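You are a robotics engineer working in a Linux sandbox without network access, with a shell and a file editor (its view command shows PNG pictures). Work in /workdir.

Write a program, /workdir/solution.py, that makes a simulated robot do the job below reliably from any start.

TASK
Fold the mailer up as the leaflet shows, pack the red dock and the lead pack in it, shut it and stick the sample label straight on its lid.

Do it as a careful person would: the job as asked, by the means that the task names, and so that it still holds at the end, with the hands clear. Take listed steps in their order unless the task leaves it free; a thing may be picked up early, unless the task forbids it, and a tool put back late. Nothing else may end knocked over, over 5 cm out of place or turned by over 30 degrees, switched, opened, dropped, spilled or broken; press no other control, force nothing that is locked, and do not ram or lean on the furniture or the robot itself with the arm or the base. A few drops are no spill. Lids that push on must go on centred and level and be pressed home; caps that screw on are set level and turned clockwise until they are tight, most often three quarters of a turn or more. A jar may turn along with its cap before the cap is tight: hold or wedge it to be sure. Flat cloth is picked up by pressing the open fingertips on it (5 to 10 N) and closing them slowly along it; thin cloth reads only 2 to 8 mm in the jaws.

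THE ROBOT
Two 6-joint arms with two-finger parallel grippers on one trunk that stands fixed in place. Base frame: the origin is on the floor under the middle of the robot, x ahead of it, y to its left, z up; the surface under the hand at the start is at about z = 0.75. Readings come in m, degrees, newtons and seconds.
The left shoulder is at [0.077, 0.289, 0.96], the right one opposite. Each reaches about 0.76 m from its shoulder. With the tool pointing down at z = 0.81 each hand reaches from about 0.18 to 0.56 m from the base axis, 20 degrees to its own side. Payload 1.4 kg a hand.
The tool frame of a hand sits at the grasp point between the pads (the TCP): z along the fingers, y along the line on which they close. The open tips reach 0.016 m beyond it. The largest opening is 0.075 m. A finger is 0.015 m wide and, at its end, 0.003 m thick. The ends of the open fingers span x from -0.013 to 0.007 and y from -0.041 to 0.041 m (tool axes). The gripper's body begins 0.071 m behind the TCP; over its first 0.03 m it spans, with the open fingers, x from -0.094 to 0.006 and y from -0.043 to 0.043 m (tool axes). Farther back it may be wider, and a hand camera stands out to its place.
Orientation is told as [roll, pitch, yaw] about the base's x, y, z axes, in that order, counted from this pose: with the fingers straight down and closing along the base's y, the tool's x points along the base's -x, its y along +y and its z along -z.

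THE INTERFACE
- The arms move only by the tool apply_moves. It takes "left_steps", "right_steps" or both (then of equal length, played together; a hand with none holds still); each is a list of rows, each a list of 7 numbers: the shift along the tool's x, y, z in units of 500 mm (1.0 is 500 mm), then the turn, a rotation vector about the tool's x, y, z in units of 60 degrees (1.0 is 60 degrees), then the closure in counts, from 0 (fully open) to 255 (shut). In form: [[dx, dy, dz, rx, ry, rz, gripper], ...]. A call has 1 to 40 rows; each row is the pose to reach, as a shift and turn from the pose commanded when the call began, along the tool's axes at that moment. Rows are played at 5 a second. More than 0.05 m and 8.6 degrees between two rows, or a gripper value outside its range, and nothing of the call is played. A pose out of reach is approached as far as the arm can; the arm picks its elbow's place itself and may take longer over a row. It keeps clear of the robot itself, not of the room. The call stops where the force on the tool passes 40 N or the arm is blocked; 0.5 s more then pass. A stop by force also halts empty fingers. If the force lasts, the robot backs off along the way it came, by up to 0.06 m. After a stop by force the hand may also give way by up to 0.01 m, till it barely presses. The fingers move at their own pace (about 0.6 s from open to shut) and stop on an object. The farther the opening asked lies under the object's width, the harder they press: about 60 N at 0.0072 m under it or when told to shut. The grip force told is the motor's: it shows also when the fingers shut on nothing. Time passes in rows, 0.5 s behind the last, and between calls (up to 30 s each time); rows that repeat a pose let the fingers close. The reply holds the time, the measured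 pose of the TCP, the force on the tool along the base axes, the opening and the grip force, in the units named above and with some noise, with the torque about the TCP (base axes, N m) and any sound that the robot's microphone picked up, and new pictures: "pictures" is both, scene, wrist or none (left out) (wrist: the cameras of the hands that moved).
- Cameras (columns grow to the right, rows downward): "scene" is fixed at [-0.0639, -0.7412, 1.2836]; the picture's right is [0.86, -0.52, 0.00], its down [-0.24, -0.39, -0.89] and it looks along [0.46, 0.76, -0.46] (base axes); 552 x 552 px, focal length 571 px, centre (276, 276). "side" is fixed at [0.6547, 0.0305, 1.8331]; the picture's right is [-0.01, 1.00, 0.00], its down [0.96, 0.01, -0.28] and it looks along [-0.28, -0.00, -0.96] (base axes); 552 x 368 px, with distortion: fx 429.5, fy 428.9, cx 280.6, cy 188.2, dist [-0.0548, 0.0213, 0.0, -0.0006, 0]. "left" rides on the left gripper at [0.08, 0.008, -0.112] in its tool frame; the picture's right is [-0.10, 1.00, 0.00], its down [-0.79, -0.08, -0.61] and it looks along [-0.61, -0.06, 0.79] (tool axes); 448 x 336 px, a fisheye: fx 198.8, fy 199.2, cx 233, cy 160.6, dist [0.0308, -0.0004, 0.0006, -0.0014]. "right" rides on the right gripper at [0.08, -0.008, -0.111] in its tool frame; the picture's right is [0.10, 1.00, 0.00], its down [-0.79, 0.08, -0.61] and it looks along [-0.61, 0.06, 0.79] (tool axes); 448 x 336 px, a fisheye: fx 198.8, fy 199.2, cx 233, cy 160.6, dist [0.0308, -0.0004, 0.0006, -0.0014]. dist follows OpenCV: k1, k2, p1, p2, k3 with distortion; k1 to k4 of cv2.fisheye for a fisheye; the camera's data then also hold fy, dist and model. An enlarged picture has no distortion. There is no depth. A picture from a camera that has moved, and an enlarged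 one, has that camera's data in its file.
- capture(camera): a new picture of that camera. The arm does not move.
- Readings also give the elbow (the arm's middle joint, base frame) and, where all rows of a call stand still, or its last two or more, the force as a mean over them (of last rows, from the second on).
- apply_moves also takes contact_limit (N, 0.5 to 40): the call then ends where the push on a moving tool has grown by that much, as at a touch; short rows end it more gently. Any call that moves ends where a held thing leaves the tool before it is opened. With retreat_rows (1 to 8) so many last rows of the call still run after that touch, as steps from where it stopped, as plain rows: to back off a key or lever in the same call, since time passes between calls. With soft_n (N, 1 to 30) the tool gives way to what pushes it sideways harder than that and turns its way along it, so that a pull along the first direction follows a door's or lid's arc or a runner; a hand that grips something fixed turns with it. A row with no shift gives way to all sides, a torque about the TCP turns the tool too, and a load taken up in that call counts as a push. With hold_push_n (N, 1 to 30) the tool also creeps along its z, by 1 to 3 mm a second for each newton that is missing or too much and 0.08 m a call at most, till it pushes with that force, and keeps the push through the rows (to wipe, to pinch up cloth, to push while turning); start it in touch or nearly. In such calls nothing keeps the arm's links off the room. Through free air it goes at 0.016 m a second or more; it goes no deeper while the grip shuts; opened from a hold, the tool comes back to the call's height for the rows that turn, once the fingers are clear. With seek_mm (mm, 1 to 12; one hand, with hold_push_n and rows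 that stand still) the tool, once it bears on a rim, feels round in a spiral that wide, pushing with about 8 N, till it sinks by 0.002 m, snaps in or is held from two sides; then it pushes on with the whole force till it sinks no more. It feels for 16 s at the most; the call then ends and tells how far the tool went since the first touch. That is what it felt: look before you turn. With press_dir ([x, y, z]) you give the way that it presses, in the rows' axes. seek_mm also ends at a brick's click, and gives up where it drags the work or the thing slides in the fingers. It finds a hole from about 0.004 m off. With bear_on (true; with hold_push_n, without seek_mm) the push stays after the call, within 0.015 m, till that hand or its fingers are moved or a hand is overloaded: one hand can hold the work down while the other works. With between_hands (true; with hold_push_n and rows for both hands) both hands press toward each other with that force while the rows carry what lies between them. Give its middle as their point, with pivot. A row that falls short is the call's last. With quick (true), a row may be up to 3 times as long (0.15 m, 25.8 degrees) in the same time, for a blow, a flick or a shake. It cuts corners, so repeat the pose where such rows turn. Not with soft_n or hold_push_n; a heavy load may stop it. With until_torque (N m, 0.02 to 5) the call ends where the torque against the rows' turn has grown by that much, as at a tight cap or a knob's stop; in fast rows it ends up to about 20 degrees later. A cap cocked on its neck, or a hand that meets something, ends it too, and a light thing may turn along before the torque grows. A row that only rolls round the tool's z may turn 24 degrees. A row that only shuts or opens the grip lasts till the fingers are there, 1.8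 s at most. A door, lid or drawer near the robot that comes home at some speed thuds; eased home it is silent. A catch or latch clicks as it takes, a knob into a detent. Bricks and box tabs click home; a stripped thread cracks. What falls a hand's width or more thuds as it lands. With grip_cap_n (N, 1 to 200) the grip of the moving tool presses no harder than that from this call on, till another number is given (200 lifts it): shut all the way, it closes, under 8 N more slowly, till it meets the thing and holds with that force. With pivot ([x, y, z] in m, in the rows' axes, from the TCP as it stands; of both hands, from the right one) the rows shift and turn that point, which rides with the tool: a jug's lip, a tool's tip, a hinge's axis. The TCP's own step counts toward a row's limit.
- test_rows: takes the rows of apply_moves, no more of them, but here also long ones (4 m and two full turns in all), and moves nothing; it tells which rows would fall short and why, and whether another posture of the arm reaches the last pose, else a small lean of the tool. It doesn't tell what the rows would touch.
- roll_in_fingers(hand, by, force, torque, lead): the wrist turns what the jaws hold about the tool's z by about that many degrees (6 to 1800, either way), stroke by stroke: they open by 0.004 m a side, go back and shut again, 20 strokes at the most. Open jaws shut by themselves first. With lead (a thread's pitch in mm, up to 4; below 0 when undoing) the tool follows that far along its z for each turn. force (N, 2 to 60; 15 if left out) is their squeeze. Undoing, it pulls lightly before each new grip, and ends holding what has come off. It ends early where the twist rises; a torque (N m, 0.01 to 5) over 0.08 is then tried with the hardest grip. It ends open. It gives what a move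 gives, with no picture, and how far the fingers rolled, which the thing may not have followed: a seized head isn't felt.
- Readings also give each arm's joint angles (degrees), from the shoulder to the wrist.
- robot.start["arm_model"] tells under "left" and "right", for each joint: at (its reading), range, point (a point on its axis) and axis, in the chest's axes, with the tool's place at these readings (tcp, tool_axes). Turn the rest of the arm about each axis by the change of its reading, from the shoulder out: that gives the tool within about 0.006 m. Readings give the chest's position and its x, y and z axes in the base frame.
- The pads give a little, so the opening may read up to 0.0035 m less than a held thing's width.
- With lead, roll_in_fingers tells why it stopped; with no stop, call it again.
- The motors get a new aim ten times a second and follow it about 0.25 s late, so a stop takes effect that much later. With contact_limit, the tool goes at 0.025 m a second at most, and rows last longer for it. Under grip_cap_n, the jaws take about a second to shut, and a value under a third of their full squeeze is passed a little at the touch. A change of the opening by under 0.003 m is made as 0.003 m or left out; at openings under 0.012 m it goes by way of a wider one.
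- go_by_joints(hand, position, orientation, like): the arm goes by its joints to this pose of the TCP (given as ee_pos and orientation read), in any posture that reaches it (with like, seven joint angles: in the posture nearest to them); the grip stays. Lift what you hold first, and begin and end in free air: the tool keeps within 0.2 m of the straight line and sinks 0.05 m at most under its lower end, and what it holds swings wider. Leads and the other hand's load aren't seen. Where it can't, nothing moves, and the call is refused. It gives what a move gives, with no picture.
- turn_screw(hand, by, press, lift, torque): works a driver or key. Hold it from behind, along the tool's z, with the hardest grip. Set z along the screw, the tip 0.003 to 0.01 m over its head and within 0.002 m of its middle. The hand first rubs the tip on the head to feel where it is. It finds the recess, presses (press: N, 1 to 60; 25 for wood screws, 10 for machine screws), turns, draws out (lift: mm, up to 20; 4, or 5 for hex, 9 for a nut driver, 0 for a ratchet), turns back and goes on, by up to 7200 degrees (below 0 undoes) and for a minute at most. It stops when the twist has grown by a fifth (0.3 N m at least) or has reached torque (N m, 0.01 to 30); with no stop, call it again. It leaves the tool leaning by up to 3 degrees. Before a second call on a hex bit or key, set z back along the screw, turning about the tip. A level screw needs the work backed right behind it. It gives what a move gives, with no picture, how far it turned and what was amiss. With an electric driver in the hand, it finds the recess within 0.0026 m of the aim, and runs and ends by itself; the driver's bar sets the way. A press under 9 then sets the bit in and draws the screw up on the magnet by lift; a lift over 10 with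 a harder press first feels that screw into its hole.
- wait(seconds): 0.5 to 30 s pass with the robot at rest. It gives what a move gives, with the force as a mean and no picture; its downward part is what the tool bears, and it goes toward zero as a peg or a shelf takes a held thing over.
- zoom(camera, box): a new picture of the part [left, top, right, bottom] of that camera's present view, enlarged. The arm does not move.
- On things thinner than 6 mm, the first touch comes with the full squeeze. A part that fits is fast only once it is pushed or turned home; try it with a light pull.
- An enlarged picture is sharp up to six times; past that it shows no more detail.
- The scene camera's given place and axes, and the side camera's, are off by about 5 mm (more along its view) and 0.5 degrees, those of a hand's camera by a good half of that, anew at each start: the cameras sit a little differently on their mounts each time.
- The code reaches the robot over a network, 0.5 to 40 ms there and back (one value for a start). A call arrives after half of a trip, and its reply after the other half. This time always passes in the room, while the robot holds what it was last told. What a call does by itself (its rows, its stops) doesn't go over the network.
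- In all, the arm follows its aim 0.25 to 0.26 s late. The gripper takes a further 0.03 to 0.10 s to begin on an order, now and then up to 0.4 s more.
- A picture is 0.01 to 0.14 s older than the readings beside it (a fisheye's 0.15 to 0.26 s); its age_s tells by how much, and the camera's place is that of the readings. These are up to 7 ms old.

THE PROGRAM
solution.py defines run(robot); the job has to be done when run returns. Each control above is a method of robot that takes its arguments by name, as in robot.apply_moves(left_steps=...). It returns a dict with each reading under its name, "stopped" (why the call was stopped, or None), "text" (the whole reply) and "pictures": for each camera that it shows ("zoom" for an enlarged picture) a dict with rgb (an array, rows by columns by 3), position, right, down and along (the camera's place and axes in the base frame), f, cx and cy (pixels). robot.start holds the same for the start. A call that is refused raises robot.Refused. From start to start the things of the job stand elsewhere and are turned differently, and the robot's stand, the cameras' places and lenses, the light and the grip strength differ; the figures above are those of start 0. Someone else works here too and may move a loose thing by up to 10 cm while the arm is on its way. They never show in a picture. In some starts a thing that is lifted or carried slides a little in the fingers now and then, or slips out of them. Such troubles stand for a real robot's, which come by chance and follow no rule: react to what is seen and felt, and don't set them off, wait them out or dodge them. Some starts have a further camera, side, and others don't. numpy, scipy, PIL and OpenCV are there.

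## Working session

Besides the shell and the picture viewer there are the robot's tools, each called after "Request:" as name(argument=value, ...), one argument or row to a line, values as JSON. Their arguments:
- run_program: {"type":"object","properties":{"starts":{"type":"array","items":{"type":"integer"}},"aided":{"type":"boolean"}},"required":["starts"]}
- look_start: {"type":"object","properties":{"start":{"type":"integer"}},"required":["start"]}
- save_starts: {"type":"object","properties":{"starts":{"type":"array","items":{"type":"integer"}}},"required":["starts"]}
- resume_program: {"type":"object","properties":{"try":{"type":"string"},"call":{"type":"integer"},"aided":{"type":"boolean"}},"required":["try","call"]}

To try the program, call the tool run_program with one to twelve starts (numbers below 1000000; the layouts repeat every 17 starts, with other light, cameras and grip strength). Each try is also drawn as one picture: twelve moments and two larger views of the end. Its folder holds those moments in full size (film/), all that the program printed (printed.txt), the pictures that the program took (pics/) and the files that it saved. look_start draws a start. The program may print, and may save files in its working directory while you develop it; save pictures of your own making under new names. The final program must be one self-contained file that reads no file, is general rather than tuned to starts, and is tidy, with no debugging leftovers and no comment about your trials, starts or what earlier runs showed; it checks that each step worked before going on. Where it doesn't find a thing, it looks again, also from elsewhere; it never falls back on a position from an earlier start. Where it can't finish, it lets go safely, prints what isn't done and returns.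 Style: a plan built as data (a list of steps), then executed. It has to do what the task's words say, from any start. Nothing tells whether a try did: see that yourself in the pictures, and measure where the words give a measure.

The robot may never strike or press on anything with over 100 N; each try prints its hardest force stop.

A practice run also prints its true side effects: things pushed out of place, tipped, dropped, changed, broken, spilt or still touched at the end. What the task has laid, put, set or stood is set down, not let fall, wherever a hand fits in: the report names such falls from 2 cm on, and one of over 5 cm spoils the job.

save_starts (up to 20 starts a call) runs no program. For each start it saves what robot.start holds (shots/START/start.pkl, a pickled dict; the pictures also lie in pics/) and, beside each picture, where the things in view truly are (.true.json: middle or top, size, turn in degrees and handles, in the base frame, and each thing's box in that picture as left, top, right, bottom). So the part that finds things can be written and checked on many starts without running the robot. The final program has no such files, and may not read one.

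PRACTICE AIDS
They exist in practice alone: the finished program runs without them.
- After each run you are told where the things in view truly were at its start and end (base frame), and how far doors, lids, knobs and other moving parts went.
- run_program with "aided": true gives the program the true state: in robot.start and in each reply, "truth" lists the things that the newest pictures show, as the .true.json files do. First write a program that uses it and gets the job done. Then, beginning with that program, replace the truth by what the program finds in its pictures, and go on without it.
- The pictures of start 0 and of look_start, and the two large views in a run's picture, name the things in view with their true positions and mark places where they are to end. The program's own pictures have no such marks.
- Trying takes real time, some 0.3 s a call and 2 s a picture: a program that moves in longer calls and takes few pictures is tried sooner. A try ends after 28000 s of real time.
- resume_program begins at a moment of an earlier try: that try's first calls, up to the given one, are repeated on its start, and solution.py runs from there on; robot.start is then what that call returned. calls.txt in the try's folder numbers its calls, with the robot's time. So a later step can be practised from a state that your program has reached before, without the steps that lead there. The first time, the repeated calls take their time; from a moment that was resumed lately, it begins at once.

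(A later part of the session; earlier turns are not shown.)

```bash
cd /workdir && cat src/a_geom.py src/b_kin.py src/d_blank.py
```

```text
import numpy as np
import cv2
from scipy.ndimage import map_coordinates
from scipy.optimize import least_squares
from scipy.spatial import ConvexHull
from scipy.spatial.transform import Rotation

# ---------------------------------------------------------------- geometry
TABLE_Z = 0.75
DOWN = np.diag([-1.0, 1.0, -1.0])
EX, EY, EZ = np.eye(3)


class Trouble(Exception):
    """A step that could not be done."""


def rv(v):
    """Rotation matrices of rotation vectors."""
    v = np.array(v, float)
    return Rotation.from_rotvec(v.reshape(-1, 3)).as_matrix().reshape(v.shape + (3,))


def rot(axis, degrees):
    return rv(np.asarray(axis, float) * np.radians(degrees)[..., None])


def log_rot(R):
    return Rotation.from_matrix(R.reshape(-1, 3, 3)).as_rotvec().reshape(R.shape[:-1])


def turned(R, v):
    return (R @ np.asarray(v, float)[..., None])[..., 0]


def pose(R, p):
    T = np.zeros(np.broadcast_shapes(np.shape(R)[:-2], np.shape(p)[:-1]) + (4, 4))
    T[..., :3, :3], T[..., :3, 3], T[..., 3, 3] = R, p, 1
    return T


def shift(p):
    return pose(np.eye(3), p)


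def turn_about(point, axis, degrees):
    R = rot(axis, degrees)
    return pose(R, point - turned(R, point))


def inv(T):
    R = T[..., :3, :3].swapaxes(-1, -2)
    return pose(R, -turned(R, T[..., :3, 3]))


def apply(T, P):
    """Points moved by one pose, or a list of points moved by each of many poses."""
    P = np.asarray(P, float) @ T[..., :3, :3].swapaxes(-1, -2)
    return P + (T[..., None, :3, 3] if P.ndim >= T.ndim > 2 else T[..., :3, 3])


def blend(A, B, t):
    t = np.asarray(t, float)[..., None]
    return pose(A[:3, :3] @ rv(t * log_rot(A[:3, :3].T @ B[:3, :3])), A[:3, 3] + t * (B[:3, 3] - A[:3, 3]))


def gap(A, B):
    """Distance (m) and angle (degrees) between poses."""
    D = inv(A) @ B
    return norm(D[..., :3, 3]), np.degrees(norm(log_rot(D[..., :3, :3])))


def norm(v):
    return np.linalg.norm(v, axis=-1)


def unit(v):
    v = np.asarray(v, float)
    return v / norm(v)[..., None]


def mm(*v):
    return np.array(v, float) / 1000


def wrap(degrees, period=360):
    return (degrees + period / 2) % period - period / 2


def flat_pose(x, y, yaw, z=TABLE_Z):
    return pose(rot(EZ, yaw), np.stack(np.broadcast_arrays(x, y, z), -1))


def yaw_of(T):
    return np.degrees(np.arctan2(T[..., 1, 0], T[..., 0, 0]))


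def tool_axes(roll, pitch, yaw):
    return rot(EZ, yaw) @ rot(EY, pitch) @ rot(EX, roll) @ DOWN


def pointing(fingers, camera):
    """Tool axes with the fingers along one direction and the camera's side toward another."""
    z = unit(fingers)
    y = unit(np.cross(z, camera))
    return np.stack(np.broadcast_arrays(np.cross(y, z), y, z), -1)


def search(cost, size, first=None, count=160, rounds=7, spread=1.0):
    """Lowest cost found by sampling ever closer round the best samples, and where it lies."""
    best = np.zeros(size) if first is None else first
    X = best + spread * RANDOM.standard_normal((3 * count, size))
    for k in range(rounds):
        X[0] = best
        costs = cost(X)
        order = np.argsort(costs)
        best, lowest, parents = X[order[0]], costs[order[0]], X[order[:max(2, 14 - 2 * k)]]
        X = parents[RANDOM.integers(len(parents), size=count)]
        X = X + spread * 0.45 * 0.72 ** k * RANDOM.standard_normal(X.shape) * (RANDOM.random(X.shape) < 0.6)
    return lowest, best


RANDOM = np.random.default_rng(0)

# ---------------------------------------------------------------- arm model
# A hand's pose has the tool's axes and its origin between the fingertips.
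SIDE = {'left': 1, 'right': -1}
JOINT_RANGE = np.radians([[-148, 173], [-88, 118], [22, 175], [-88, 88], [2, 178], [-118, 118]])
FRICTION = np.radians([0.35, 1.1, 0.65, 0.68, 0.8, 0.65])     # how far a joint trails its command
BACKLASH = np.radians([0.19, 0.05, 0.06, 0.1, 0.12, 0.14])
STIFFNESS = np.array([80.0, 80, 80, 10, 10, 10])              # N m per radian
SAG = np.radians([0, 0.1, 0.22, 0.2, 0.5, 0])                 # per N m of gravity load
TIP = shift(mm(1, 0, 16))                                     # from the TCP
OPEN, SHUT = 0.075, 0.0


def arm_chain(s):
    points = np.array([[.06, .3 * s, .9191], [.08, .3 * s, .96], [.08, .3 * s, 1.224],
                       [.02, .3 * s, 1.469], [.02, .3 * s, 1.543], [.02, .3 * s, 1.543]])
    axes = np.array([-s * EZ, EY, EY, EY, -s * EX, EY])
    return points, axes, pose([[1, 0, 0], [0, 0, -s], [0, s, 0]], [.064, .1337 * s, 1.543]) @ TIP


CHAIN = {hand: arm_chain(s) for hand, s in SIDE.items()}


def link_moves(hand, q):
    """How each link has moved from its place in the stretched arm."""
    points, axes, _ = CHAIN[hand]
    T = turn_about(points, axes, np.degrees(q))
    for j in range(1, 6):
        T[..., j, :, :] = T[..., j - 1, :, :] @ T[..., j, :, :]
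    return T


def fk(hand, q):
    return link_moves(hand, q)[..., 5, :, :] @ CHAIN[hand][2]


def ik(hand, T):
    """Joint angles for poses of the hand; out of reach, the elbow passes its range."""
    s, x, z = SIDE[hand], T[..., :3, 0], T[..., :3, 2]
    wrist = T[..., :3, 3] - 0.045 * x - 0.1823 * z - [0.06, 0.3 * s, 0.96]
    heading = np.arctan2(wrist[..., 1], wrist[..., 0])
    ahead = np.stack([np.cos(heading), np.sin(heading), 0 * heading], -1)
    pitch = np.arctan2((z * ahead).sum(-1), z[..., 2]) % (2 * np.pi)
    x0 = ahead * np.cos(pitch)[..., None] - EZ * np.sin(pitch)[..., None]
    r, h = norm(wrist[..., :2]) - 0.02 - 0.074 * np.sin(pitch), wrist[..., 2] - 0.074 * np.cos(pitch)
    upper, fore = 0.264, np.hypot(0.06, 0.245)
    c = (r * r + h * h - upper ** 2 - fore ** 2) / (2 * upper * fore)
    bend = np.arccos(np.clip(c, -1, 1)) - np.maximum(c - 1, 0)
    q2, q3 = np.arctan2(r, h) - np.arctan2(fore * np.sin(bend), upper + fore * np.cos(bend)), bend + np.arctan2(0.06, 0.245)
    return np.stack([-s * heading, q2, q3, pitch - q2 - q3, np.arccos(np.clip(-s * np.cross(ahead, z)[..., 2], -1, 1)),
                     np.arctan2(-s * (x * np.cross(z, x0)).sum(-1), (x * x0).sum(-1))], -1)


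def joint_margin(q):
    """Degrees left to the nearest joint stop."""
    return np.degrees(np.minimum(q - JOINT_RANGE[:, 0], JOINT_RANGE[:, 1] - q).min(-1))


def joint_lines(hand, q):
    T, (points, axes, tool) = link_moves(hand, q), CHAIN[hand]
    return turned(T[..., :3, :3], points) + T[..., :3, 3], turned(T[..., :3, :3], axes), T[..., 5, :, :] @ tool


def gravity_load(hand, q):
    P, A, T = joint_lines(hand, q)
    masses = [(P[..., 1:3, :].mean(-2), 1.2, 2), (P[..., 2:4, :].mean(-2), 1.0, 3),
              (P[..., 4, :] + 0.04 * SIDE[hand] * A[..., 4, :], 0.4, 4), (apply(T, mm(-45, 0, -126)), 0.9, 6)]
    return sum(9.81 * mass * np.cross(centre[..., None, :] - P, A)[..., 2] * (np.arange(6) < n) for centre, mass, n in masses)


def give(hand, q, push):
    """How far each joint's command must lead for the fingertips to push with that force."""
    P, A, T = joint_lines(hand, q)
    return turned(np.cross(A, T[..., None, :3, 3] - P), push) / STIFFNESS


def beads(a, b, radius, n):
    """A row of balls from a to b: x, y, z and radius, given in mm."""
    return np.linspace([*a, np.ravel(radius)[0]], [*b, np.ravel(radius)[-1]], n) / 1000


# The arm as balls: one finger and the hand in the hand's axes, the links as in the stretched left arm.
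FINGER = np.concatenate([beads((3, 1.3, -3), (2, 3, -28), (2.5, 4.5), 4), beads((-3, 1.3, -3), (-13, 3, -28), (2.5, 4.5), 4),
                         beads((-1, 5, -42), (-5, 10, -66), (7, 12), 3), beads((-23, 5, -42), (-62, 10, -68), (7, 12), 4),
                         beads((-82, 11, -83), (-8, 11, -83), 14, 4)])
HAND = np.concatenate([beads((-45, 0, -150), (-45, 0, -125), 34, 2), beads((84, 0, -135), (84, 0, -135), 21, 1),
                       beads((5, 0, -150), (52, 0, -141), 11, 3), beads((-85, 0, -115), (-85, 0, -115), 24, 1)]
                      + [beads((-76, y, -102), (-12, y, -102), 19, 3) for y in (-29, 0, 29)])
LINKS = {4: beads((20, 305, 1543), (20, 270, 1543), 38, 2), 3: beads((-20, 300, 1500), (-45, 300, 1543), 40, 2),
         2: beads((20, 300, 1469), (20, 300, 1224), 42, 7), 1: beads((80, 300, 1224), (80, 300, 1030), 48, 4)}
RADII = np.concatenate([FINGER, FINGER, HAND, *LINKS.values()])[:, 3]
FROM_TIP = np.r_[-FINGER[:, 2], -FINGER[:, 2], -HAND[:, 2], np.full(sum(map(len, LINKS.values())), 0.2)]


def arm_balls(hand, q, opening):
    """Centres of the arm's balls."""
    T = link_moves(hand, q)
    finger = FINGER[:, :3] + np.asarray(opening, float)[..., None, None] * EY / 2
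    tool = T[..., 5, :, :] @ CHAIN[hand][2]
    return np.concatenate([apply(tool, finger), apply(tool, finger * [1, -1, 1]), apply(tool, HAND[:, :3])]
                          + [apply(T[..., j, :, :], balls[:, :3] * [1, SIDE[hand], 1]) for j, balls in LINKS.items()], -2)


# ---------------------------------------------------------------- the mailer's die-cut (mm)
# Mailer frame: origin under the middle of the floor, x toward the lid, y to the left.
CARD = 0.0016
FLOOR_X, FLOOR_Y, EAR_Y, WING_Y = 51.0, 80.9, 78.4, 72.7
LID_X, TUCK_X, TOP_Y, INNER_Y = 114.6, 214.6, 145.0, 149.6


def both_halves(half):
    return half + [(x, -y) for x, y in half[::-1]]


def die_cut():
    """name: (parent, point on the crease, axis of the fold, outline)."""
    notch = [(-114.6 + 11 * np.cos(a), 11 * np.sin(a)) for a in np.radians([15, 50, 90])]
    ear = [(53, EAR_Y), (53, 121), (57.5, 125.1), (97, 125), (111.5, 100.3), (113, EAR_Y)]
    wing = [(117.3, WING_Y), (118.5, 82), (121.7, 90.4), (127, 99.3), (136.3, 109.5), (147, 119),
            (159.3, 128.1), (189.7, 128.1), (209.7, WING_Y)]
    cut = {
        'floor': (None, (0, 0), EY, both_halves([(-FLOOR_X, FLOOR_Y), (FLOOR_X, FLOOR_Y)])),
        'front': ('floor', (-FLOOR_X, 0), EY, both_halves(notch + [(-LID_X, EAR_Y), (-FLOOR_X, EAR_Y)])),
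        'back': ('floor', (FLOOR_X, 0), -EY, both_halves([(FLOOR_X, EAR_Y), (LID_X, EAR_Y)])),
        'lid': ('back', (LID_X, 0), -EY, both_halves([(LID_X, WING_Y), (TUCK_X, WING_Y)])),
        'tuck': ('lid', (TUCK_X, 0), -EY, both_halves([(TUCK_X, 68.4), (251, 68.4), (259.3, 66.7), (267, 61.2), (271.3, 54), (273, 46)])),
    }
    for name, s in SIDE.items():
        def side(parent, y, outline):
            return parent, (0, s * y), s * EX, [(a, s * b) for a, b in outline]
        cut['front ear ' + name] = side('front', EAR_Y, [(-x, y) for x, y in ear])
        cut['back ear ' + name] = side('back', EAR_Y, ear)
        cut['wing ' + name] = side('lid', WING_Y, wing)
        cut['outer ' + name] = side('floor', FLOOR_Y, [(-52, FLOOR_Y), (-52, TOP_Y), (52, TOP_Y), (52, FLOOR_Y)])
        cut['top ' + name] = side('outer ' + name, TOP_Y, [(-48.5, TOP_Y), (-48.3, INNER_Y), (48.3, INNER_Y), (48.5, TOP_Y)])
        cut['inner ' + name] = side('top ' + name, INNER_Y, [(-48.3, INNER_Y), (-45.3, 211.6), (-10.8, 211.6), (-7.5, 213.4),
                                                             (7.5, 213.4), (10.8, 211.6), (45.3, 211.6), (48.3, INNER_Y)])
    return {name: (parent, np.r_[mm(*at), CARD / 2], axis, np.c_[np.array(outline) / 1000, np.full(len(outline), CARD / 2)])
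            for name, (parent, at, axis, outline) in cut.items()}


PANELS = die_cut()


def panel_poses(M, folds):
    """Where each panel is, as a move of its place in the flat blank."""
    poses = {}
    for name, (parent, at, axis, _) in PANELS.items():
        poses[name] = M if parent is None else poses[parent] @ turn_about(at, axis, folds.get(name, 0.0))
    return poses


def blank_mask(step, reach):
    n = int(round(reach / step))
    mask = np.zeros((2 * n + 1, 2 * n + 1), np.uint8)
    for _, _, _, outline in PANELS.values():
        cv2.fillPoly(mask, [np.round((outline[:, 1::-1] / step + n) * 16).astype(np.int32)], 1, shift=4)
    return mask


def edge_samples(outline, spacing):
    """Points along an outline with their directions and outward normals."""
    centre, samples = outline.mean(0), []
    for a, b in zip(outline, np.roll(outline, -1, 0)):
        length = np.linalg.norm(b - a)
        if length > 0.007:
            along = (b - a) / length
            out = np.cross(along, EZ)
            out *= np.sign(out @ (a - centre))
            n = max(1, int(length / spacing))
            samples += [(a + (b - a) * (k + 0.5) / n, along, out) for k in range(n)]
    return np.array(samples).reshape(-1, 3, 3)


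def blank_rim():
    samples = np.concatenate([edge_samples(outline, 0.005) for _, _, _, outline in PANELS.values()])
    beyond = np.round((samples[:, 0, :2] + 0.004 * samples[:, 2, :2]) / 0.001).astype(int) + 300
    return samples[blank_mask(0.001, 0.3)[beyond[:, 0], beyond[:, 1]] == 0]


RIM = blank_rim()


def find_blank(views):
    """Rough pose of the flat blank and how well it matches (1 at best)."""
    step = 0.005
    xs, ys = np.arange(-0.3, 1.2, step), np.arange(-0.9, 0.9, step)
    grid = np.stack(np.meshgrid(xs, ys, [TABLE_Z], indexing='ij'), -1)[:, :, 0]
    total, weight = np.zeros(grid.shape[:2]), np.zeros(grid.shape[:2])
    for view in views:
        uv = view.project(grid)
        rgb, seen = view.colours(uv), view.inside(uv)
        card, bench = is_card(rgb) & seen, is_bench(rgb) & seen
        total += card * 1.0 - bench
        weight += card | bench
    evidence = (total / np.maximum(weight, 1)).astype(np.float32)
    mask = blank_mask(step, 0.32).astype(np.float32)
    around = cv2.dilate(mask, cv2.getStructuringElement(cv2.MORPH_ELLIPSE, (13, 13))) - mask
    pattern, n = (mask / mask.sum() - around / around.sum()) / 2, len(mask) // 2
    best = (-1, None)
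    for yaw in range(-120, 121, 3):
        turned = cv2.warpAffine(pattern, cv2.getRotationMatrix2D((n, n), yaw, 1), pattern.shape)
        _, score, _, (j, i) = cv2.minMaxLoc(cv2.matchTemplate(evidence, turned, cv2.TM_CCORR))
        if score > best[0]:
            best = (score, flat_pose(xs[i + n], ys[j + n], yaw))
    return best[1], best[0]


def camera_from_blank(view, M, searches=(28, 20, 14, 9, 6, 4, 3)):
    """The camera's pose against the flat blank's rim, or None."""
    P, along, out = apply(M, RIM[:, 0]), RIM[:, 1] @ M[:3, :3].T, RIM[:, 2] @ M[:3, :3].T
    T = view.T.copy()
    for reach in searches:
        uv = view.project(P, T)
        normal = unit((view.project(P + 0.001 * along, T) - uv)[:, ::-1] * [-1, 1])
        normal *= np.sign(((view.project(P + 0.001 * out, T) - uv) * normal).sum(1))[:, None]
        s = np.arange(-reach - 3, reach + 3.1, 0.5)
        line = uv[:, None] + normal[:, None] * s[:, None]
        rgb = view.colours(line)
        drop = rgb[:, 5:-7, 0] - rgb[:, 7:-5, 0]
        rim = is_card(rgb[:, :-12]) & is_bench(rgb[:, 12:]) & view.inside(line[:, 6:-6], 4)
        k = np.where(rim, drop, -1).argmax(1)
        i = np.arange(len(k))
        good = rim[i, k] & (k > 0) & (k < drop.shape[1] - 1)
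        if good.sum() < 50:
            return None
        i, k, normal = i[good], k[good], normal[good]
        a, b, c = drop[i, k - 1], drop[i, k], drop[i, k + 1]
        found = uv[i] + normal * (s[k + 6] + 0.5 * np.clip(0.5 * (a - c) / (a - 2 * b + c - 1e-6), -1, 1))[:, None]

        def misfit(x):
            return ((view.project(P[i], T @ pose(rv(x[:3]), x[3:])) - found) * normal).sum(1)
        for _ in range(3):
            r = misfit(np.zeros(6))
            J = np.stack([(misfit(d) - r) / 1e-5 for d in 1e-5 * np.eye(6)], 1)
            w = 1 / (1 + (4 * r / reach) ** 2)
            x = -np.linalg.solve(J.T @ (J * w[:, None]) + np.diag([1e2] * 3 + [1e4] * 3), J.T @ (w * r))
            T = T @ pose(rv(x[:3]), x[3:])
    return T if np.median(np.abs(r)) < 0.5 else None
```

```bash
cd /workdir && cat src/c_cam.py src/e_room.py src/f_rig.py
```

```text
# ---------------------------------------------------------------- cameras
class View:
    """One picture with its camera."""

    def __init__(self, data):
        self.rgb = np.asarray(data['rgb'])
        axes = np.array([data['right'], data['down'], data['along']], float).T
        self.told = pose(Rotation.from_matrix(axes).as_matrix(), data['position'])
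        self.T = self.told.copy()
        self.f = np.array([data['f'], data.get('fy', data['f'])], float)
        self.c = np.array([data['cx'], data['cy']], float) - 0.5
        self.dist = data.get('dist')
        self.fisheye = data.get('model') == 'fisheye'
        self.size = np.array(self.rgb.shape[1::-1])
        self.smooth = cv2.GaussianBlur(self.rgb.astype(np.float32), (0, 0), 0.6)

    def project(self, P, T=None):
        T = self.T if T is None else T
        d = (np.asarray(P, float) - T[:3, 3]) @ T[:3, :3]
        xy, z, k = d[..., :2], d[..., 2:], self.dist
        if self.fisheye:
            r = np.linalg.norm(xy, axis=-1, keepdims=True) + 1e-12
            t = np.arctan2(r, z)
            u = np.minimum(t, 1.6) ** 2
            xy = xy / r * t * (1 + u * (k[0] + u * (k[1] + u * (k[2] + u * k[3]))))
        else:
            xy = xy / np.maximum(z, 1e-3)
            if k is not None:
                u = np.minimum((xy ** 2).sum(-1, keepdims=True), 2.0)
                xy = xy * (1 + u * (k[0] + u * (k[1] + u * k[4])))
        return self.c + self.f * xy

    def rays(self, uv):
        """Unit directions, in the camera's axes, of pixels."""
        seen = (np.asarray(uv, float) - self.c) / self.f
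        r = np.linalg.norm(seen, axis=-1, keepdims=True) + 1e-12
        t, k = r, self.dist
        for _ in range(6 if k is not None else 0):
            u = np.minimum(t, 1.5) ** 2
            t = r / (1 + u * (k[0] + u * (k[1] + u * (k[2] + u * k[3] if self.fisheye else k[4]))))
        if not self.fisheye:
            t = np.arctan(t)
        return np.concatenate([seen / r * np.sin(t), np.cos(t)], -1)

    def on_plane(self, uv, z):
        d = self.rays(uv) @ self.T[:3, :3].T
        return self.T[:3, 3] + d * ((z - self.T[2, 3]) / d[..., 2:])

    def inside(self, uv, margin=2):
        ok = ((uv > margin) & (uv < self.size - 1 - margin)).all(-1)
        if self.fisheye:
            ok &= np.linalg.norm(uv - self.size / 2, axis=-1) < 0.47 * self.size[0] - margin
        return ok

    def colours(self, uv):
        shape = uv.shape[:-1]
        at = [uv[..., 1].ravel(), uv[..., 0].ravel()]
        return np.stack([map_coordinates(self.smooth[..., k], at, order=1, mode='nearest') for k in range(3)], -1).reshape(shape + (3,))


def warmth(rgb):
    """About +0.2 on brown card, below 0 on the blue bench, near 0 on greys."""
    return (rgb[..., 0] - rgb[..., 2]) / (rgb.sum(-1) + 30)


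def is_card(rgb):
    r, g, b = rgb[..., 0], rgb[..., 1], rgb[..., 2]
    return (warmth(rgb) > 0.08) & (g > 0.6 * r) & (r > g) & (r > 45)


def is_bench(rgb):
    return (warmth(rgb) < -0.06) & (rgb[..., 2] > 0.85 * rgb[..., 1])


# ---------------------------------------------------------------- room for the arms
def slab(outline, low, high):
    """The bounding planes of a convex outline that is thick from low to high."""
    corners = cv2.convexHull(np.float32(outline)[:, :2] * 1000)
    corners = cv2.approxPolyDP(corners, 1.5, True)[:, 0] / 1000
    sides = np.insert(ConvexHull(corners).equations, 2, 0, 1)
    return np.r_[np.resize(sides, (8, 4)), [[0, 0, 1, -high], [0, 0, -1, low]]]


def block(T, length, width, low, high):
    return slab(np.array([[1, 1], [1, -1], [-1, -1], [-1, 1]]) * [length / 2, width / 2], low, high) @ inv(T)


PANEL_SLABS = np.array([slab(outline, 0, CARD) for _, _, _, outline in PANELS.values()])
SHELF = block(np.eye(4), 0.31, 0.94, 0.0, 0.925)
WANTED = np.clip(0.15 * FROM_TIP, 0.002, 0.015)


def slab_distances(slabs, points):
    d = (slabs.swapaxes(0, 1).reshape(-1, 4).astype(np.float32) @ np.c_[points, np.ones(len(points))].T.astype(np.float32))
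    d = d.reshape(10, len(slabs), -1)
    side, face = d[:8].max(0), d[8:].max(0)
    return np.hypot(np.maximum(side, 0), np.maximum(face, 0)) + np.minimum(np.maximum(side, face), 0)


class Room:
    """The mailer as it was last seen, and what else stands on the bench."""

    def __init__(self):
        self.M, self.folds, self.things = None, {}, {}

    def crowding(self, balls, folds=None, touching=(), reach=0.03):
        """For each arm in a batch: 0 with room to spare, 1 where it touches something, more where it cuts into it.

        The last bit of the fingers may touch what is named in touching."""
        names, slabs = ['shelf', *self.things], [SHELF, *self.things.values()]
        if self.M is not None:
            for k, (name, T) in enumerate(panel_poses(self.M, {**self.folds, **(folds or {})}).items()):
                if T[2, 2] < 0.999 or abs(T[2, 3] - TABLE_Z) > 0.002:
                    names.append(name)
                    slabs.append(PANEL_SLABS[k] @ inv(T))
        near = balls[:, :-4]
        d = slab_distances(np.array(slabs), near.reshape(-1, 3)).reshape(len(slabs), len(balls), -1)
        d = np.concatenate([d, [near[..., 2] - TABLE_Z - CARD]]) - RADII[:-4]
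        for k, name in enumerate(names + ['bench']):
            if name in touching:
                d[k][:, FROM_TIP[:-4] < (0.015 if name == 'bench' else reach)] = 1
        return np.maximum(1 - d.min(0) / WANTED[:-4], 0).max(1)


class Sweep:
    """The space that an arm takes up, as a grid of distances."""
    CELL, FAR = 0.008, 0.07

    def __init__(self, balls):
        balls = np.c_[balls.reshape(-1, 3), np.resize(RADII, balls.size // 3)]
        balls = balls[np.unique(np.round(balls / [0.004, 0.004, 0.004, 0.001]), axis=0, return_index=True)[1]]
        self.corner = balls[:, :3].min(0) - 0.13
        self.grid = np.full(np.ceil((balls[:, :3].max(0) + 0.13 - self.corner) / self.CELL).astype(int), self.FAR, np.float32)
        for *centre, radius in balls:
            at, n = (centre - self.corner) / self.CELL, (radius + self.FAR) / self.CELL
            window = tuple(slice(int(c - n) + 1, int(c + n) + 1) for c in at)
            x, y, z = (np.float32((np.arange(w.start, w.stop) - c) * self.CELL) ** 2 for w, c in zip(window, at))
            np.minimum(self.grid[window], np.sqrt(x[:, None, None] + y[:, None] + z) - np.float32(radius), out=self.grid[window])

    def crowding(self, balls):
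        d = map_coordinates(self.grid, np.moveaxis((balls - self.corner) / self.CELL, -1, 0), order=1, cval=self.FAR)
        return np.maximum(1 - (d - RADII).min(-1) / 0.018, 0)


def strain(q):
    """0 for joints well inside their range, 1 at a stop."""
    return np.maximum(1 - joint_margin(q) / 12, 0)


# ---------------------------------------------------------------- motion
NO_PUSH = np.zeros(3)
LEANS = rot(unit(RANDOM.standard_normal((1500, 3))), np.linspace(0, 45, 1500))


class Arm:
    """One arm: its readings, its command, and how its true pose differs from what is read."""

    def __init__(self, hand, reading):
        self.hand, self.s = hand, SIDE[hand]
        self.offset, self.lean, self.mount = np.zeros(6), np.zeros(6), np.eye(4)
        self.opening = OPEN
        self.update(reading)
        self.relax()

    def update(self, reading):
        h = self.hand
        self.told = pose(tool_axes(*reading[h + '_orientation']), reading[h + '_ee_pos']) @ TIP
        self.q = ik(h, self.told)
        self.width = reading[h + '_gripper_width']
        self.force = np.array(reading[h + '_contact_force'], float)

    def relax(self):
        """The command has become the measured pose."""
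        self.command, self.aim, self.push = self.q.copy(), self.q.copy(), NO_PUSH

    def error(self, q, lean=0.0):
        return self.offset + SAG * gravity_load(self.hand, q) - BACKLASH * lean

    def true_pose(self, q, lean=0.0):
        return fk(self.hand, q + self.error(q, lean))

    @property
    def pose(self):
        return self.true_pose(self.q, self.lean)

    @property
    def goal(self):
        return self.true_pose(self.aim)

    def solve(self, T):
        """Joint readings at which the hand truly is at T."""
        q = ik(self.hand, T)
        return q - self.error(q)

    def within_reach(self, T, margin=8):
        """T, leaned about the fingertips no more than the arm needs, or None."""
        leaned = pose(LEANS @ T[:3, :3], T[:3, 3])
        fine = joint_margin(self.solve(leaned)) > margin
        return leaned[fine.argmax()] if fine.any() else None

    def bodies(self, T=None, opening=None, push=None):
        """The arm's balls where it truly is and where its command lies."""
        T, opening, push = (self.goal, self.opening, self.push) if T is None else (T, opening, push)
        q = self.solve(T)
        return arm_balls(self.hand, np.stack([ik(self.hand, T), q + give(self.hand, q, push)]), opening)

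    def commands(self, track):
        """The joint command for each step of a track: led by friction and by the push."""
        q, openings, pushes = track
        leans, last = [], self.aim if self.push.any() else self.q
        for step in q:
            self.lean = np.clip(self.lean + (step - last) / np.radians(0.2), -1, 1)
            leans.append(self.lean)
            last = step
        self.aim, self.push = q[-1], pushes[-1]
        return np.c_[q + (0.85 * FRICTION + BACKLASH) * np.array(leans) + give(self.hand, q, pushes), openings]

    def rows(self, commands):
        D = TIP @ inv(fk(self.hand, self.command)) @ fk(self.hand, commands[:, :6]) @ inv(TIP)
        self.command, self.opening = commands[-1, :6], commands[-1, 6]
        closure = np.clip(255 * (1 - commands[:, 6] / OPEN), 0, 255)
        return np.c_[D[:, :3, 3] / 0.5, np.degrees(log_rot(D[:, :3, :3])) / 60, closure].tolist()


def resample(values, counts):
    """Each stretch between two rows of values cut into so many steps."""
    return np.concatenate([np.linspace(a, b, n + 1)[1:] for a, b, n in zip(values, values[1:], counts)])


def steps_for(poses, step, turn):
    distance, angle = gap(poses[:-1], poses[1:])
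    return np.ceil(np.maximum(np.maximum(distance / step, angle / turn), 1e-6)).astype(int)


class Rig:
    """Both arms, the cameras and the room."""

    def __init__(self, robot):
        self.robot, self.reply, self.room = robot, robot.start, Room()
        self.arms = {hand: Arm(hand, robot.start) for hand in SIDE}
        self.left, self.right = self.arms.values()

    def other(self, arm):
        return self.right if arm is self.left else self.left

    def call(self, name, **arguments):
        reply = getattr(self.robot, name)(**arguments)
        if 'left_ee_pos' in reply:
            for line in reply['text'].split('\n'):  # DEV
                if line and not line.startswith(('t:', 'left_', 'right_', 'chest', 'left joints', 'right joints')):  # DEV
                    print('   !', self.robot.n, line[:170])  # DEV
            self.reply = reply
            for arm in self.arms.values():
                arm.update(reply)
        return reply

    def send(self, commands, **options):
        """Plays joint commands of one or both arms, in rows that are short enough."""
        commands = {arm: np.r_[[[*arm.command, arm.opening]], c] for arm, c in commands.items()}
        counts = np.max([steps_for(fk(arm.hand, c[:, :6]) @ inv(TIP), 0.042, 7.5) for arm, c in commands.items()], 0)
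        commands = {arm: resample(c, counts) for arm, c in commands.items()}
        for k in range(0, counts.sum(), 40):
            reply = self.call('apply_moves', **{arm.hand + '_steps': arm.rows(c[k:k + 40]) for arm, c in commands.items()}, **options)
            if reply['stopped'] or 'out of reach' in reply['text']:
                for arm in commands:
                    self.call('go_by_joints', hand=arm.hand, position=list(self.reply[arm.hand + '_ee_pos']),
                              orientation=list(self.reply[arm.hand + '_orientation']))
                    arm.relax()
                raise Trouble('a move fell short: %s' % (reply['stopped'] or 'out of reach'))
        return reply

    def play(self, tracks, rest=0, **options):
        """Plays the tracks of one or both arms together; the shorter one is stretched."""
        n = max(len(track[0]) for track in tracks.values())
        stretch = np.minimum(np.arange(1, n + rest + 1) / n, 1)
        return self.send({arm: arm.commands([part[np.ceil(stretch * len(part) - 1e-9).astype(int) - 1] for part in track])
                          for arm, track in tracks.items()}, **options)

    def line(self, arm, poses, opening=None, push=NO_PUSH, step=0.028, turn=5.0):
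        """A track along straight lines through the poses."""
        poses = np.r_[[arm.goal], np.reshape(poses, (-1, 4, 4))]
        extras = np.zeros((len(poses), 4))
        extras[0], extras[1:, 0], extras[1:, 1:] = [arm.opening, *arm.push], arm.opening if opening is None else opening, push
        change = np.diff(extras, axis=0)
        counts = np.maximum(steps_for(poses, step, turn), np.ceil(np.maximum(norm(change[:, 1:]) / 2.5, abs(change[:, 0]) / 0.008))).astype(int)
        q = arm.solve(np.concatenate([blend(A, B, np.arange(1, n + 1) / n) for A, B, n in zip(poses, poses[1:], counts)]))
        if joint_margin(q).min() < 1:
            raise Trouble('the %s hand cannot reach %s' % (arm.hand, np.round(poses[-1, :3, 3], 2)))
        extras = resample(extras, counts)
        return q, extras[:, 0], extras[:, 1:]

    def move(self, arm, poses, opening=None, push=NO_PUSH, step=0.028, turn=5.0, **options):
        return self.play({arm: self.line(arm, poses, opening, push, step, turn)}, **options)

    def route(self, arm, T, opening=None, touching=()):
        """A track through free air to T, by way of two postures that keep the arm clear."""
        opening = arm.opening if opening is None else opening
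        first, last, others = arm.aim, arm.solve(T), Sweep(self.other(arm).bodies())
        if joint_margin(last) < 1:
            raise Trouble('the %s hand cannot reach %s' % (arm.hand, np.round(T[:3, 3], 2)))
        scale = np.radians([12, 12, 15, 15, 15, 20])

        def curve(X, t):
            t = t[:, None]
            return first + (last - first) * t + 3 * t * (1 - t) * scale * ((1 - t) * X[:, None, :6] + t * X[:, None, 6:])

        def opening_at(t):
            return arm.opening + (opening - arm.opening) * np.clip(3 * t - 1, 0, 1)

        def tightness(X):
            t = (1 - np.cos(np.linspace(0, np.pi, 22))) / 2
            q = curve(X, t)
            balls = arm_balls(arm.hand, q + arm.error((first + last) / 2), opening_at(t))
            balls = balls.reshape(-1, *balls.shape[2:])
            tight = np.maximum(self.room.crowding(balls, touching=touching), others.crowding(balls)).reshape(len(X), -1)
            tips = balls[:, 0].reshape(len(X), -1, 3)
            away = np.minimum(norm(tips - tips[:, :1]), norm(tips - tips[:, -1:]))
            loose = self.room.crowding(balls - np.clip(0.3 * away, 0, 0.02).reshape(-1, 1, 1) * EZ, touching=touching).reshape(len(X), -1)
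            return np.maximum(np.maximum(tight, 0.6 * np.minimum(loose, 1.5)), strain(q))

        def cost(X):
            tight = tightness(X)
            return (tight ** 2).max(1) + (tight ** 2).mean(1) + 0.01 * (X ** 2).sum(1)
        x = np.zeros(12)
        straight = tightness(x[None])[0]
        if straight.max() > max(0.3, straight[0], straight[-1]) + 0.05:
            x = search(cost, 12, count=24, rounds=6)[1]
            if tightness(x[None]).max() > max(0.92, straight[0] + 0.1):
                raise Trouble('no way for the %s hand to %s' % (arm.hand, np.round(T[:3, 3], 2)))
        t = np.linspace(0, 1, 41)
        distance, angle = gap(*(lambda P: (P[:-1], P[1:]))(fk(arm.hand, curve(x[None], t)[0])))
        length = np.r_[0, np.cumsum(np.maximum(distance / 0.034, angle / 6.5) + 1e-6)]
        n = int(np.ceil(length[-1])) + 2
        even = np.arange(1, n + 1) / n
        t = np.interp(length[-1] * (even - 0.1 * np.sin(2 * np.pi * even) / np.pi), length, t)
        return curve(x[None], t)[0], opening_at(t), np.zeros((n, 3))

    def travel(self, arm, T, opening=None, touching=(), **options):
        return self.play({arm: self.route(arm, T, opening, touching)}, **options)

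    def clear_way(self, arm, bodies):
        """Sends the arm home if it stands where the other one is to go."""
        if Sweep(bodies).crowding(arm.bodies()).max() > 0:
            self.travel(arm, home_pose(arm))

    def grip(self, arm, opening, **options):
        arm.opening = opening
        return self.send({arm: np.array([[*arm.command, opening]] * 2)}, **options)

    def settle(self, arm, tolerance=0.0012, tries=3):
        """Nudges each joint until the hand is where it was sent."""
        for _ in range(tries):
            if gap(arm.pose, arm.goal)[0] < tolerance:
                break
            miss = arm.aim + BACKLASH * arm.lean - arm.q
            onward = miss * arm.lean > 0
            back = ~onward & (np.abs(miss) > np.radians([0.3, 0.15, 0.17, 0.3, 0.4, 0.6]))
            arm.lean = np.where(back, np.sign(miss), arm.lean)
            lead = arm.command + miss * (onward | back) + back * (1.5 * FRICTION + 2 * BACKLASH) * arm.lean
            self.send({arm: np.array([[*lead, arm.opening]])})

    def hand_view(self, arm, box=None):
        """A picture from a hand at rest, placed by the arm's true pose."""
        if box is None:
            view = View(self.call('capture', camera=arm.hand)['pictures'][arm.hand])
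        else:
            view = View(self.call('zoom', camera=arm.hand, box=[int(v) for v in box])['pictures']['zoom'])
        view.T = arm.pose @ arm.mount @ inv(arm.told) @ view.told
        return view
```

```bash
cd /workdir && cat src/g_calib.py src/h_stroke.py src/i_fold.py
```

```text
# ---------------------------------------------------------------- calibration on the flat blank
TIP_BOX = (170, 105, 296, 199)
TIP_CORNERS = np.array([mm(5.5, -38.8, -0.3), mm(5.5, 38.8, -0.3)])


def fingertip_pixels(view):
    """The two open fingertips, dark against the card, or None."""
    red = view.smooth[..., 0]
    h, w = red.shape
    dark = (red < 0.5 * np.percentile(red[:h // 3], 50)) & ~is_bench(view.smooth)
    count, labels = cv2.connectedComponents(cv2.morphologyEx(dark.astype(np.uint8), cv2.MORPH_OPEN, np.ones((3, 3))))
    fingers = np.isin(labels, np.setdiff1d(labels[-5], [0]))
    tips = []
    for half in (np.arange(w) < w / 2, np.arange(w) >= w / 2):
        v, u = np.nonzero(fingers & half)
        if len(v) < 500:
            return None
        tip = np.array([u[v < v.min() + 4].mean(), v.min() - 0.5])
        if not is_card(view.colours(tip + np.array([[0, -6.], [-7, -4], [7, -4]]))).all():
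            return None
        tips.append(tip)
    return np.array(tips)


def fit_arms(rig, sightings, tips, M):
    """Fits joint offsets, camera mounts and the blank's pose to what the hands saw of the blank."""
    spread = np.r_[np.radians([1.5, 2, 2, 4, 4, 2]), np.radians([0.5] * 3), [0.005] * 3]

    def unpack(x):
        for k, arm in enumerate(rig.arms.values()):
            y = x[3 + 12 * k:15 + 12 * k] * spread
            arm.offset, arm.mount = y[:6], pose(rv(y[6:9]), y[9:])
        return M @ flat_pose(0.03 * x[0], 0.03 * x[1], 3 * x[2], 0)

    def misfit(x):
        blank, r = unpack(x), [x]
        for arm, q, lean, camera, on_blank, weight in sightings:
            seen, model = blank @ on_blank @ inv(camera) @ inv(arm.mount), arm.true_pose(q, lean)
            r += [weight * (seen - model)[:3, 3] / 0.0013, weight * log_rot(seen[:3, :3].T @ model[:3, :3]) / np.radians(0.25)]
        for arm, camera, rays in tips:
            r.append((unit(apply(inv(arm.mount @ camera), TIP_CORNERS)) - rays).ravel() / 0.001)
        return np.concatenate(r)
    fit = least_squares(misfit, np.zeros(27), loss='soft_l1', f_scale=2, max_nfev=15)
    return unpack(fit.x), misfit(fit.x)


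def sighting(arm, view, M, weight=1.0):
    T = camera_from_blank(view, M)
    if T is None:
        return []
    camera = inv(arm.told) @ view.told
    return [(arm, arm.q.copy(), arm.lean.copy(), camera, inv(M) @ T, weight)]


def home_pose(arm):
    return pose(tool_axes(0, 0, 15 * arm.s), [0.29, 0.37 * arm.s, 0.95])


CALIBRATION_POSES = [(40, 0, 100, 0, 0, 0), (20, 0, 55, 0, 0, 40), (-70, 0, 60, 10, -25, 70), (80, -30, 60, 0, -25, 20),
                     (20, 130, 70, -35, -10, -20), (0, 80, 60, 20, -10, -40)]


def calibrate(rig):
    views = {k: View(v) for k, v in rig.reply['pictures'].items()}
    rig.play({arm: rig.route(arm, home_pose(arm)) for arm in rig.arms.values()})
    rig.fixed = {k: View(rig.call('capture', camera=k)['pictures'][k]) for k in views if k not in SIDE}
    M, score = find_blank(list(rig.fixed.values()))
    sightings, tips = [], []
    for arm in rig.arms.values():
        s = arm.s
        for k, (x, y, z, roll, pitch, yaw) in enumerate(CALIBRATION_POSES):
            T = arm.within_reach(M @ pose(tool_axes(-s * roll, pitch, -s * yaw), mm(x, s * y, z)))
            if T is None:
                continue
            rig.travel(arm, T, rest=1)
            sightings += sighting(arm, rig.hand_view(arm), M)
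            if k and not any(seen[0] is arm for seen in tips):
                view = rig.hand_view(arm, TIP_BOX)
                found = fingertip_pixels(view)
                if found is not None:
                    tips.append((arm, inv(arm.told) @ view.told, view.rays(found)))
            if k == 0:
                M, _ = fit_arms(rig, sightings, tips, M)
        rig.travel(arm, home_pose(arm))
    M, r = fit_arms(rig, sightings, tips, M)
    print(len(sightings), len(tips), np.sqrt((r[27:] ** 2).mean()))  # DEV
    rig.room.M = M


# ---------------------------------------------------------------- strokes
PAD, TIPS = mm(5.5, 0, 0), mm(5.5, 2.5, 0)       # half the size of a pad's end and of the shut fingertips


def key(point, axes, opening=SHUT, push=NO_PUSH, folds=None, centre=NO_PUSH, half=TIPS, toward=-EZ, share=0.0, back=0.0,
        moved=np.eye(4), step=0.006):
    """One moment of a stroke.

    The hand, turned like axes, has its point centre at point; of a patch round centre, the corner that leads
    toward is meant. share blends the stroke's first and last free turn. back draws the hand back along its fingers.
    moved then carries the whole pose along. step is how far a row goes on the way there."""
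    return dict(point=np.array(point, float), axes=axes, opening=opening, push=np.array(push, float), folds=folds or {},
                centre=centre, half=half, toward=toward, share=share, back=back, moved=moved, step=step)


class Stroke:
    """A hand's way, told in the frame of the work, with some freedom in how the hand is turned.

    freedom holds rotation vectors (degrees) for its beginning and its end; slide holds shifts of the whole way."""

    def __init__(self, arm, frame, keys, freedom, touching, slide=(), reach=0.03):
        self.arm, self.frame, self.keys, self.touching, self.reach = arm, frame, keys, touching, reach
        self.freedom = [np.radians(np.reshape(f, (-1, 3))) for f in freedom]
        self.slide = np.reshape(slide, (-1, 3))
        self.size = sum(map(len, self.freedom)) + len(self.slide)
        self.x = np.zeros(self.size)
        self.openings = np.array([k['opening'] for k in keys])
        self.pushes = np.array([k['push'] for k in keys]) @ frame[:3, :3].T

    def poses(self, X=None):
        if X is None:
            return self.poses(self.x[None])[:, 0]
        first, change, slide = np.split(2 * np.tanh(X / 2), np.cumsum([len(f) for f in self.freedom]), 1)
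        poses = []
        for k in self.keys:
            R = rv(k['share'] * change @ self.freedom[1]) @ rv(first @ self.freedom[0]) @ k['axes']
            corner = k['centre'] + k['half'] * np.tanh(8 * k['toward'] @ R) + k['back'] * EZ
            poses.append(self.frame @ k['moved'] @ pose(R, k['point'] + slide @ self.slide - turned(R, corner)))
        return np.array(poses)

    def play(self, rig, first, last=None, offset=NO_PUSH, **options):
        part = slice(first, last)
        steps = np.array([k['step'] for k in self.keys[part]])
        return rig.move(self.arm, shift(offset) @ self.poses()[part], self.openings[part], self.pushes[part], steps, 4.0, **options)

    def begin(self, rig):
        rig.travel(self.arm, self.poses()[0], self.openings[0])

    def bodies(self):
        return self.arm.bodies(self.poses(), self.openings, self.pushes)

    def tightness(self, X, room, others, weight=1.0):
        """How tight the way is at each key: 0 with room to spare, 1 at a touch or a joint's stop."""
        arm, tight = self.arm, []
        for k, T, push in zip(self.keys, self.poses(X), self.pushes):
            q = ik(arm.hand, T)
            balls, led = arm_balls(arm.hand, q, k['opening']), q - arm.offset + give(arm.hand, q, push)
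            leading = T[:, :3, 2] @ (self.frame @ k['moved'])[:3, :3] @ k['toward']
            parts = [room.crowding(balls, k['folds'], self.touching, self.reach), strain(q - arm.offset), strain(led), 1 - leading / 0.15]
            if others is not None:
                parts.append(weight * others.crowding(balls))
                if push.any():
                    parts.append(weight * others.crowding(arm_balls(arm.hand, led, k['opening'])))
            tight.append(np.max(parts, 0))
        return np.array(tight)

    def choose(self, room, others=None, weight=1.0, spread=1.0):
        """Picks the free turns that leave the most room; others is the other arm's sweep."""
        def cost(X):
            tight = self.tightness(X, room, others, weight) ** 2
            return tight.max(0) + 0.3 * tight.mean(0) + 0.03 * (X ** 2).sum(1)
        self.cost, self.x = search(cost, self.size, self.x, count=40, rounds=5, spread=spread)
        self.tight = self.tightness(self.x[None], room, others).max()
        return self


def best_of(strokes, room, others=None):
    return min((s.choose(room, others) for s in strokes), key=lambda s: s.cost)


def plan_pair(room, strokes, holds):
    """The best stroke of one hand together with a hold of the other."""
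    best = (np.inf, None, None)
    for stroke in sorted((s.choose(room) for s in strokes), key=lambda s: s.cost):
        if stroke.cost > min(best[0] - 0.05, 1.5):
            break
        hold = holds(stroke).choose(room)
        for weight in (0.2, 0.5, 1.0):
            hold.choose(room, Sweep(stroke.bodies()), weight, 0.7)
            stroke.choose(room, Sweep(hold.bodies()), weight, 0.7)
            if hold.tight < 0.3:
                break
        hold.tight = hold.tightness(hold.x[None], room, Sweep(stroke.bodies())).max()
        best = min(best, (stroke.cost + hold.cost, stroke, hold), key=lambda b: b[0])
    _, stroke, hold = best
    if stroke: print('   plan', stroke.arm.hand, round(stroke.tight, 2), stroke.x.round(1), round(hold.tight, 2), hold.x.round(1))  # DEV
    if stroke is None or max(stroke.tight, hold.tight) > 0.9:
        raise Trouble('there is no room for both hands')
    return stroke, hold

# ---------------------------------------------------------------- folding
HOLD_N, SCOOP_GAP = 16.0, 0.05
ANY_WAY = [(25, 0, 0), (0, 25, 0), (0, 0, 55)]


def panel_pose(room, panel, folds=None):
    return panel_poses(np.eye(4), {**room.folds, **(folds or {})})[panel]


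def at_ease(arm, frame, point, lean=0.45):
    """Axes, in that frame, of a hand that points down and away from its shoulder."""
    outward = unit((apply(frame, point) - CHAIN[arm.hand][0][0]) * [1, 1, 0]) @ frame[:3, :3]
    return pointing(lean * outward - EZ, -outward)


def landing(**tips):
    return [key(back=0.07, **tips), key(back=0.008, step=0.014, **tips), key(push=-1.5 * EZ, step=0.002, **tips)]


def holding(rig, centre=(0, 0), play=(12, 20)):
    """The other hand's shut fingertips press the flat card on the bench during a stroke."""
    def hold(stroke):
        arm, point, states = rig.other(stroke.arm), mm(*centre, 1.6), [k['folds'] for k in stroke.keys if k['folds']]
        axes = at_ease(arm, rig.room.M, point)
        keys = landing(point=point, axes=axes)
        keys += [key(point, axes, push=-HOLD_N * EZ, folds=folds) for folds in [{}] + states[::-1][:6:2] + states[-2:-1]]
        return Stroke(arm, rig.room.M, keys, (ANY_WAY, ()), ('bench',), [mm(play[0], 0, 0), mm(0, play[1], 0)])
    return hold


def take_hold(rig, stroke, hold):
    """Brings the holding hand down and the working hand to the beginning of its stroke."""
    rig.clear_way(stroke.arm, hold.bodies())
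    hold.begin(rig)
    hold.play(rig, 1, 4)
    stroke.begin(rig)


def let_go(rig, hold):
    rig.move(hold.arm, hold.poses()[[2, 1, 0]], push=[-1.5 * EZ, NO_PUSH, NO_PUSH], step=0.015)


def scooping(arm, room, panel, edge, inward, moments, touching, slide=()):
    """One pad meets a panel's edge and carries it up, with the other finger over the card.

    A moment gives the folds, how far the edge has climbed the pad, and the push along the card and across it."""
    along, foot, strokes = np.cross(EZ, inward), edge * [1, 1, 0], []
    start = apply(panel_pose(room, panel), foot)
    gained = np.clip(start[2], 0, 0.01)
    start, down = start - gained * EZ, (-2.0 if start[2] < 0.012 else 0.0) * EZ
    for s in (1, -1):
        axes = pointing(np.tan(np.radians(4)) * inward - EZ, s * along)
        pad = dict(axes=axes, opening=SCOOP_GAP, centre=-np.sign(axes[:, 1] @ inward) * SCOOP_GAP / 2 * EY, half=PAD)
        keys = [key(start - 0.007 * inward, back=0.045, **pad), key(start - 0.007 * inward + 0.007 * EZ, step=0.012, **pad),
                key(start - 0.007 * inward, push=down, step=0.002, **pad), key(start, push=moments[0][2] * inward + down, step=0.003, **pad)]
        for n, (folds, climb, push, lift) in enumerate(moments):
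            T = panel_pose(room, panel, folds)
            point, share = apply(T, foot) - max(climb / 1000, gained) * EZ, np.clip(2 * T[:3, 2] @ inward - 0.8, 0, 1)
            keys.append(key(point, push=T[:3, :3] @ (push * inward + lift * EZ), folds=folds, share=share, **pad))
        relaxed = {name: max(0, angle - 27) for name, angle in folds.items()}
        point = apply(panel_pose(room, panel, relaxed), foot) - 0.012 * inward
        keys += [key(point - 0.008 * EZ, share=share, folds=relaxed, **pad), key(point, share=share, back=0.03, folds=relaxed, step=0.014, **pad)]
        strokes.append(Stroke(arm, room.M, keys, ([15 * inward], [20 * inward, 12 * along, 8 * EZ]), ('bench',) + touching, slide, 0.04))
    return strokes


def scoop(rig, strokes, holds):
    """Plays a scoop as far as the pad keeps the edge."""
    stroke, hold = plan_pair(rig.room, strokes, holds)
    arm, last = stroke.arm, len(stroke.keys) - 2
    take_hold(rig, stroke, hold)
    stroke.play(rig, 1, 2)
    rig.settle(arm)
    stroke.play(rig, 2, 4)
    offset = np.clip(arm.pose[:3, 3] - arm.goal[:3, 3], -0.005, 0.005)
    print('   offset', (offset @ rig.room.M[:3, :3] * 1e3).round(1))  # DEV
    for k in range(4, last, STRIDE):
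        stroke.play(rig, k, min(k + STRIDE, last), offset)
        print('    ', k, ((arm.pose[:3, 3] - arm.goal[:3, 3]) @ rig.room.M[:3, :3] * 1e3).round(), ang(rig, *WATCH))  # DEV
        if gap(arm.pose, arm.goal)[0] > 0.02:
            rig.move(arm, arm.goal)
            rig.move(arm, shift(0.05 * EZ) @ arm.goal)
            break
    else:
        rig.settle(arm, 0.0015)
        print('    end', ((arm.pose[:3, 3] - arm.goal[:3, 3]) @ rig.room.M[:3, :3] * 1e3).round(), ang(rig, *WATCH))  # DEV
        stroke.play(rig, last, None, offset)
    let_go(rig, hold)


STRIDE = 2


def arc(panel, rest, peak, lift):
    """The moments of a scoop about a single crease."""
    firm = 6.5 if rest < 4 else 4.0
    angles = [a for a in (6, 14, 25, 40, 56, 72, 90, 105) if rest + 4 < a < peak - 6] + [peak]
    return [({panel: a}, np.interp(a, [45, 90], [0, 10]), np.interp(a, [40, 75], [firm, 0]), lift * min(1, (a - rest) / 26)) for a in angles]


def raise_front(rig, peak=112):
    room = rig.room
    moments = arc('front', room.folds.get('front', 0), peak, 2.8)
    strokes = [stroke for arm in rig.arms.values()
               for stroke in scooping(arm, room, 'front', mm(-LID_X, arm.s * 36, 0), EX, moments, ('front',), [mm(0, 8, 0)])]
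    scoop(rig, strokes, holding(rig, (12, 0)))


def lift_wing(rig, side, peak=76):
    room, wing, s = rig.room, 'wing ' + side, SIDE[side]
    moments = arc(wing, room.folds.get(wing, 0), peak, 1.7)
    scoop(rig, scooping(rig.arms[side], room, wing, mm(174, s * 128.1, 0), -s * EY, moments, (wing,), [mm(3, 0, 0)]), holding(rig, (155, -s * 15), (12, 20)))


def pinching(arm, room, panel, point, inward, moments, touching, turns=(0,), slide=()):
    """The pads take a panel by its faces, from its edge, and lead it through the moments (folds, push)."""
    strokes = []
    for s in (1, -1):
        for turn in turns:
            fingers = rot(EZ, turn) @ inward
            pads = dict(point=point, axes=pointing(fingers, s * np.cross(EZ, fingers)), half=NO_PUSH, toward=inward)
            keys = [key(opening=0.024, back=back, moved=panel_pose(room, panel), step=0.008, **pads) for back in (0.06, 0.0)]
            keys += [key(folds=folds, push=push, moved=panel_pose(room, panel, folds), **pads) for folds, push in moments]
            keys += [key(opening=0.024, back=back, folds=moments[-1][0], moved=keys[-1]['moved'], step=0.01, **pads) for back in (0.0, 0.06)]
            strokes.append(Stroke(arm, room.M, keys, ([15 * EZ], ()), touching, slide, 0.06))
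    return strokes


def raise_back(rig, side, peak=118, lid=-88):
    room, wing, s, arm = rig.room, 'wing ' + side, SIDE[side], rig.arms[side]
    w = room.folds[wing]
    moments = [({'back': a, 'lid': b, wing: c}, push * rot(-EY, a) @ EZ) for a, b, c, push in [
        (8, 0, w, 0.6), (25, -5, w, 2.5), (50, -25, w, 5), (75, -48, w, 5), (98, -70, w, 5), (peak, lid, w, 5.3), (peak - 29, lid + 28, w, 0)]]
    strokes = pinching(arm, room, wing, mm(170, s * 102, 0.8), -s * EY, moments, (wing,), (25 * s,))
    stroke, hold = plan_pair(room, strokes, holding(rig, (-2, 0), (4, 20)))
    take_hold(rig, stroke, hold)
    stroke.play(rig, 1, 2)
    rig.settle(arm)
    rig.grip(arm, SHUT)
    print('   grip', arm.width, ang(rig, *WATCH))  # DEV
    for k in range(2, 9):
        stroke.play(rig, k, k + 1)
        print('    ', k, ((arm.pose[:3, 3] - arm.goal[:3, 3]) @ rig.room.M[:3, :3] * 1e3).round(), ang(rig, *WATCH))  # DEV
        if k == 7:
            rig.settle(arm, 0.0015)
            print('    ', k, ((arm.pose[:3, 3] - arm.goal[:3, 3]) @ rig.room.M[:3, :3] * 1e3).round(), ang(rig, *WATCH))  # DEV
    rig.grip(arm, 0.024)
    stroke.play(rig, 10)
    let_go(rig, hold)
```

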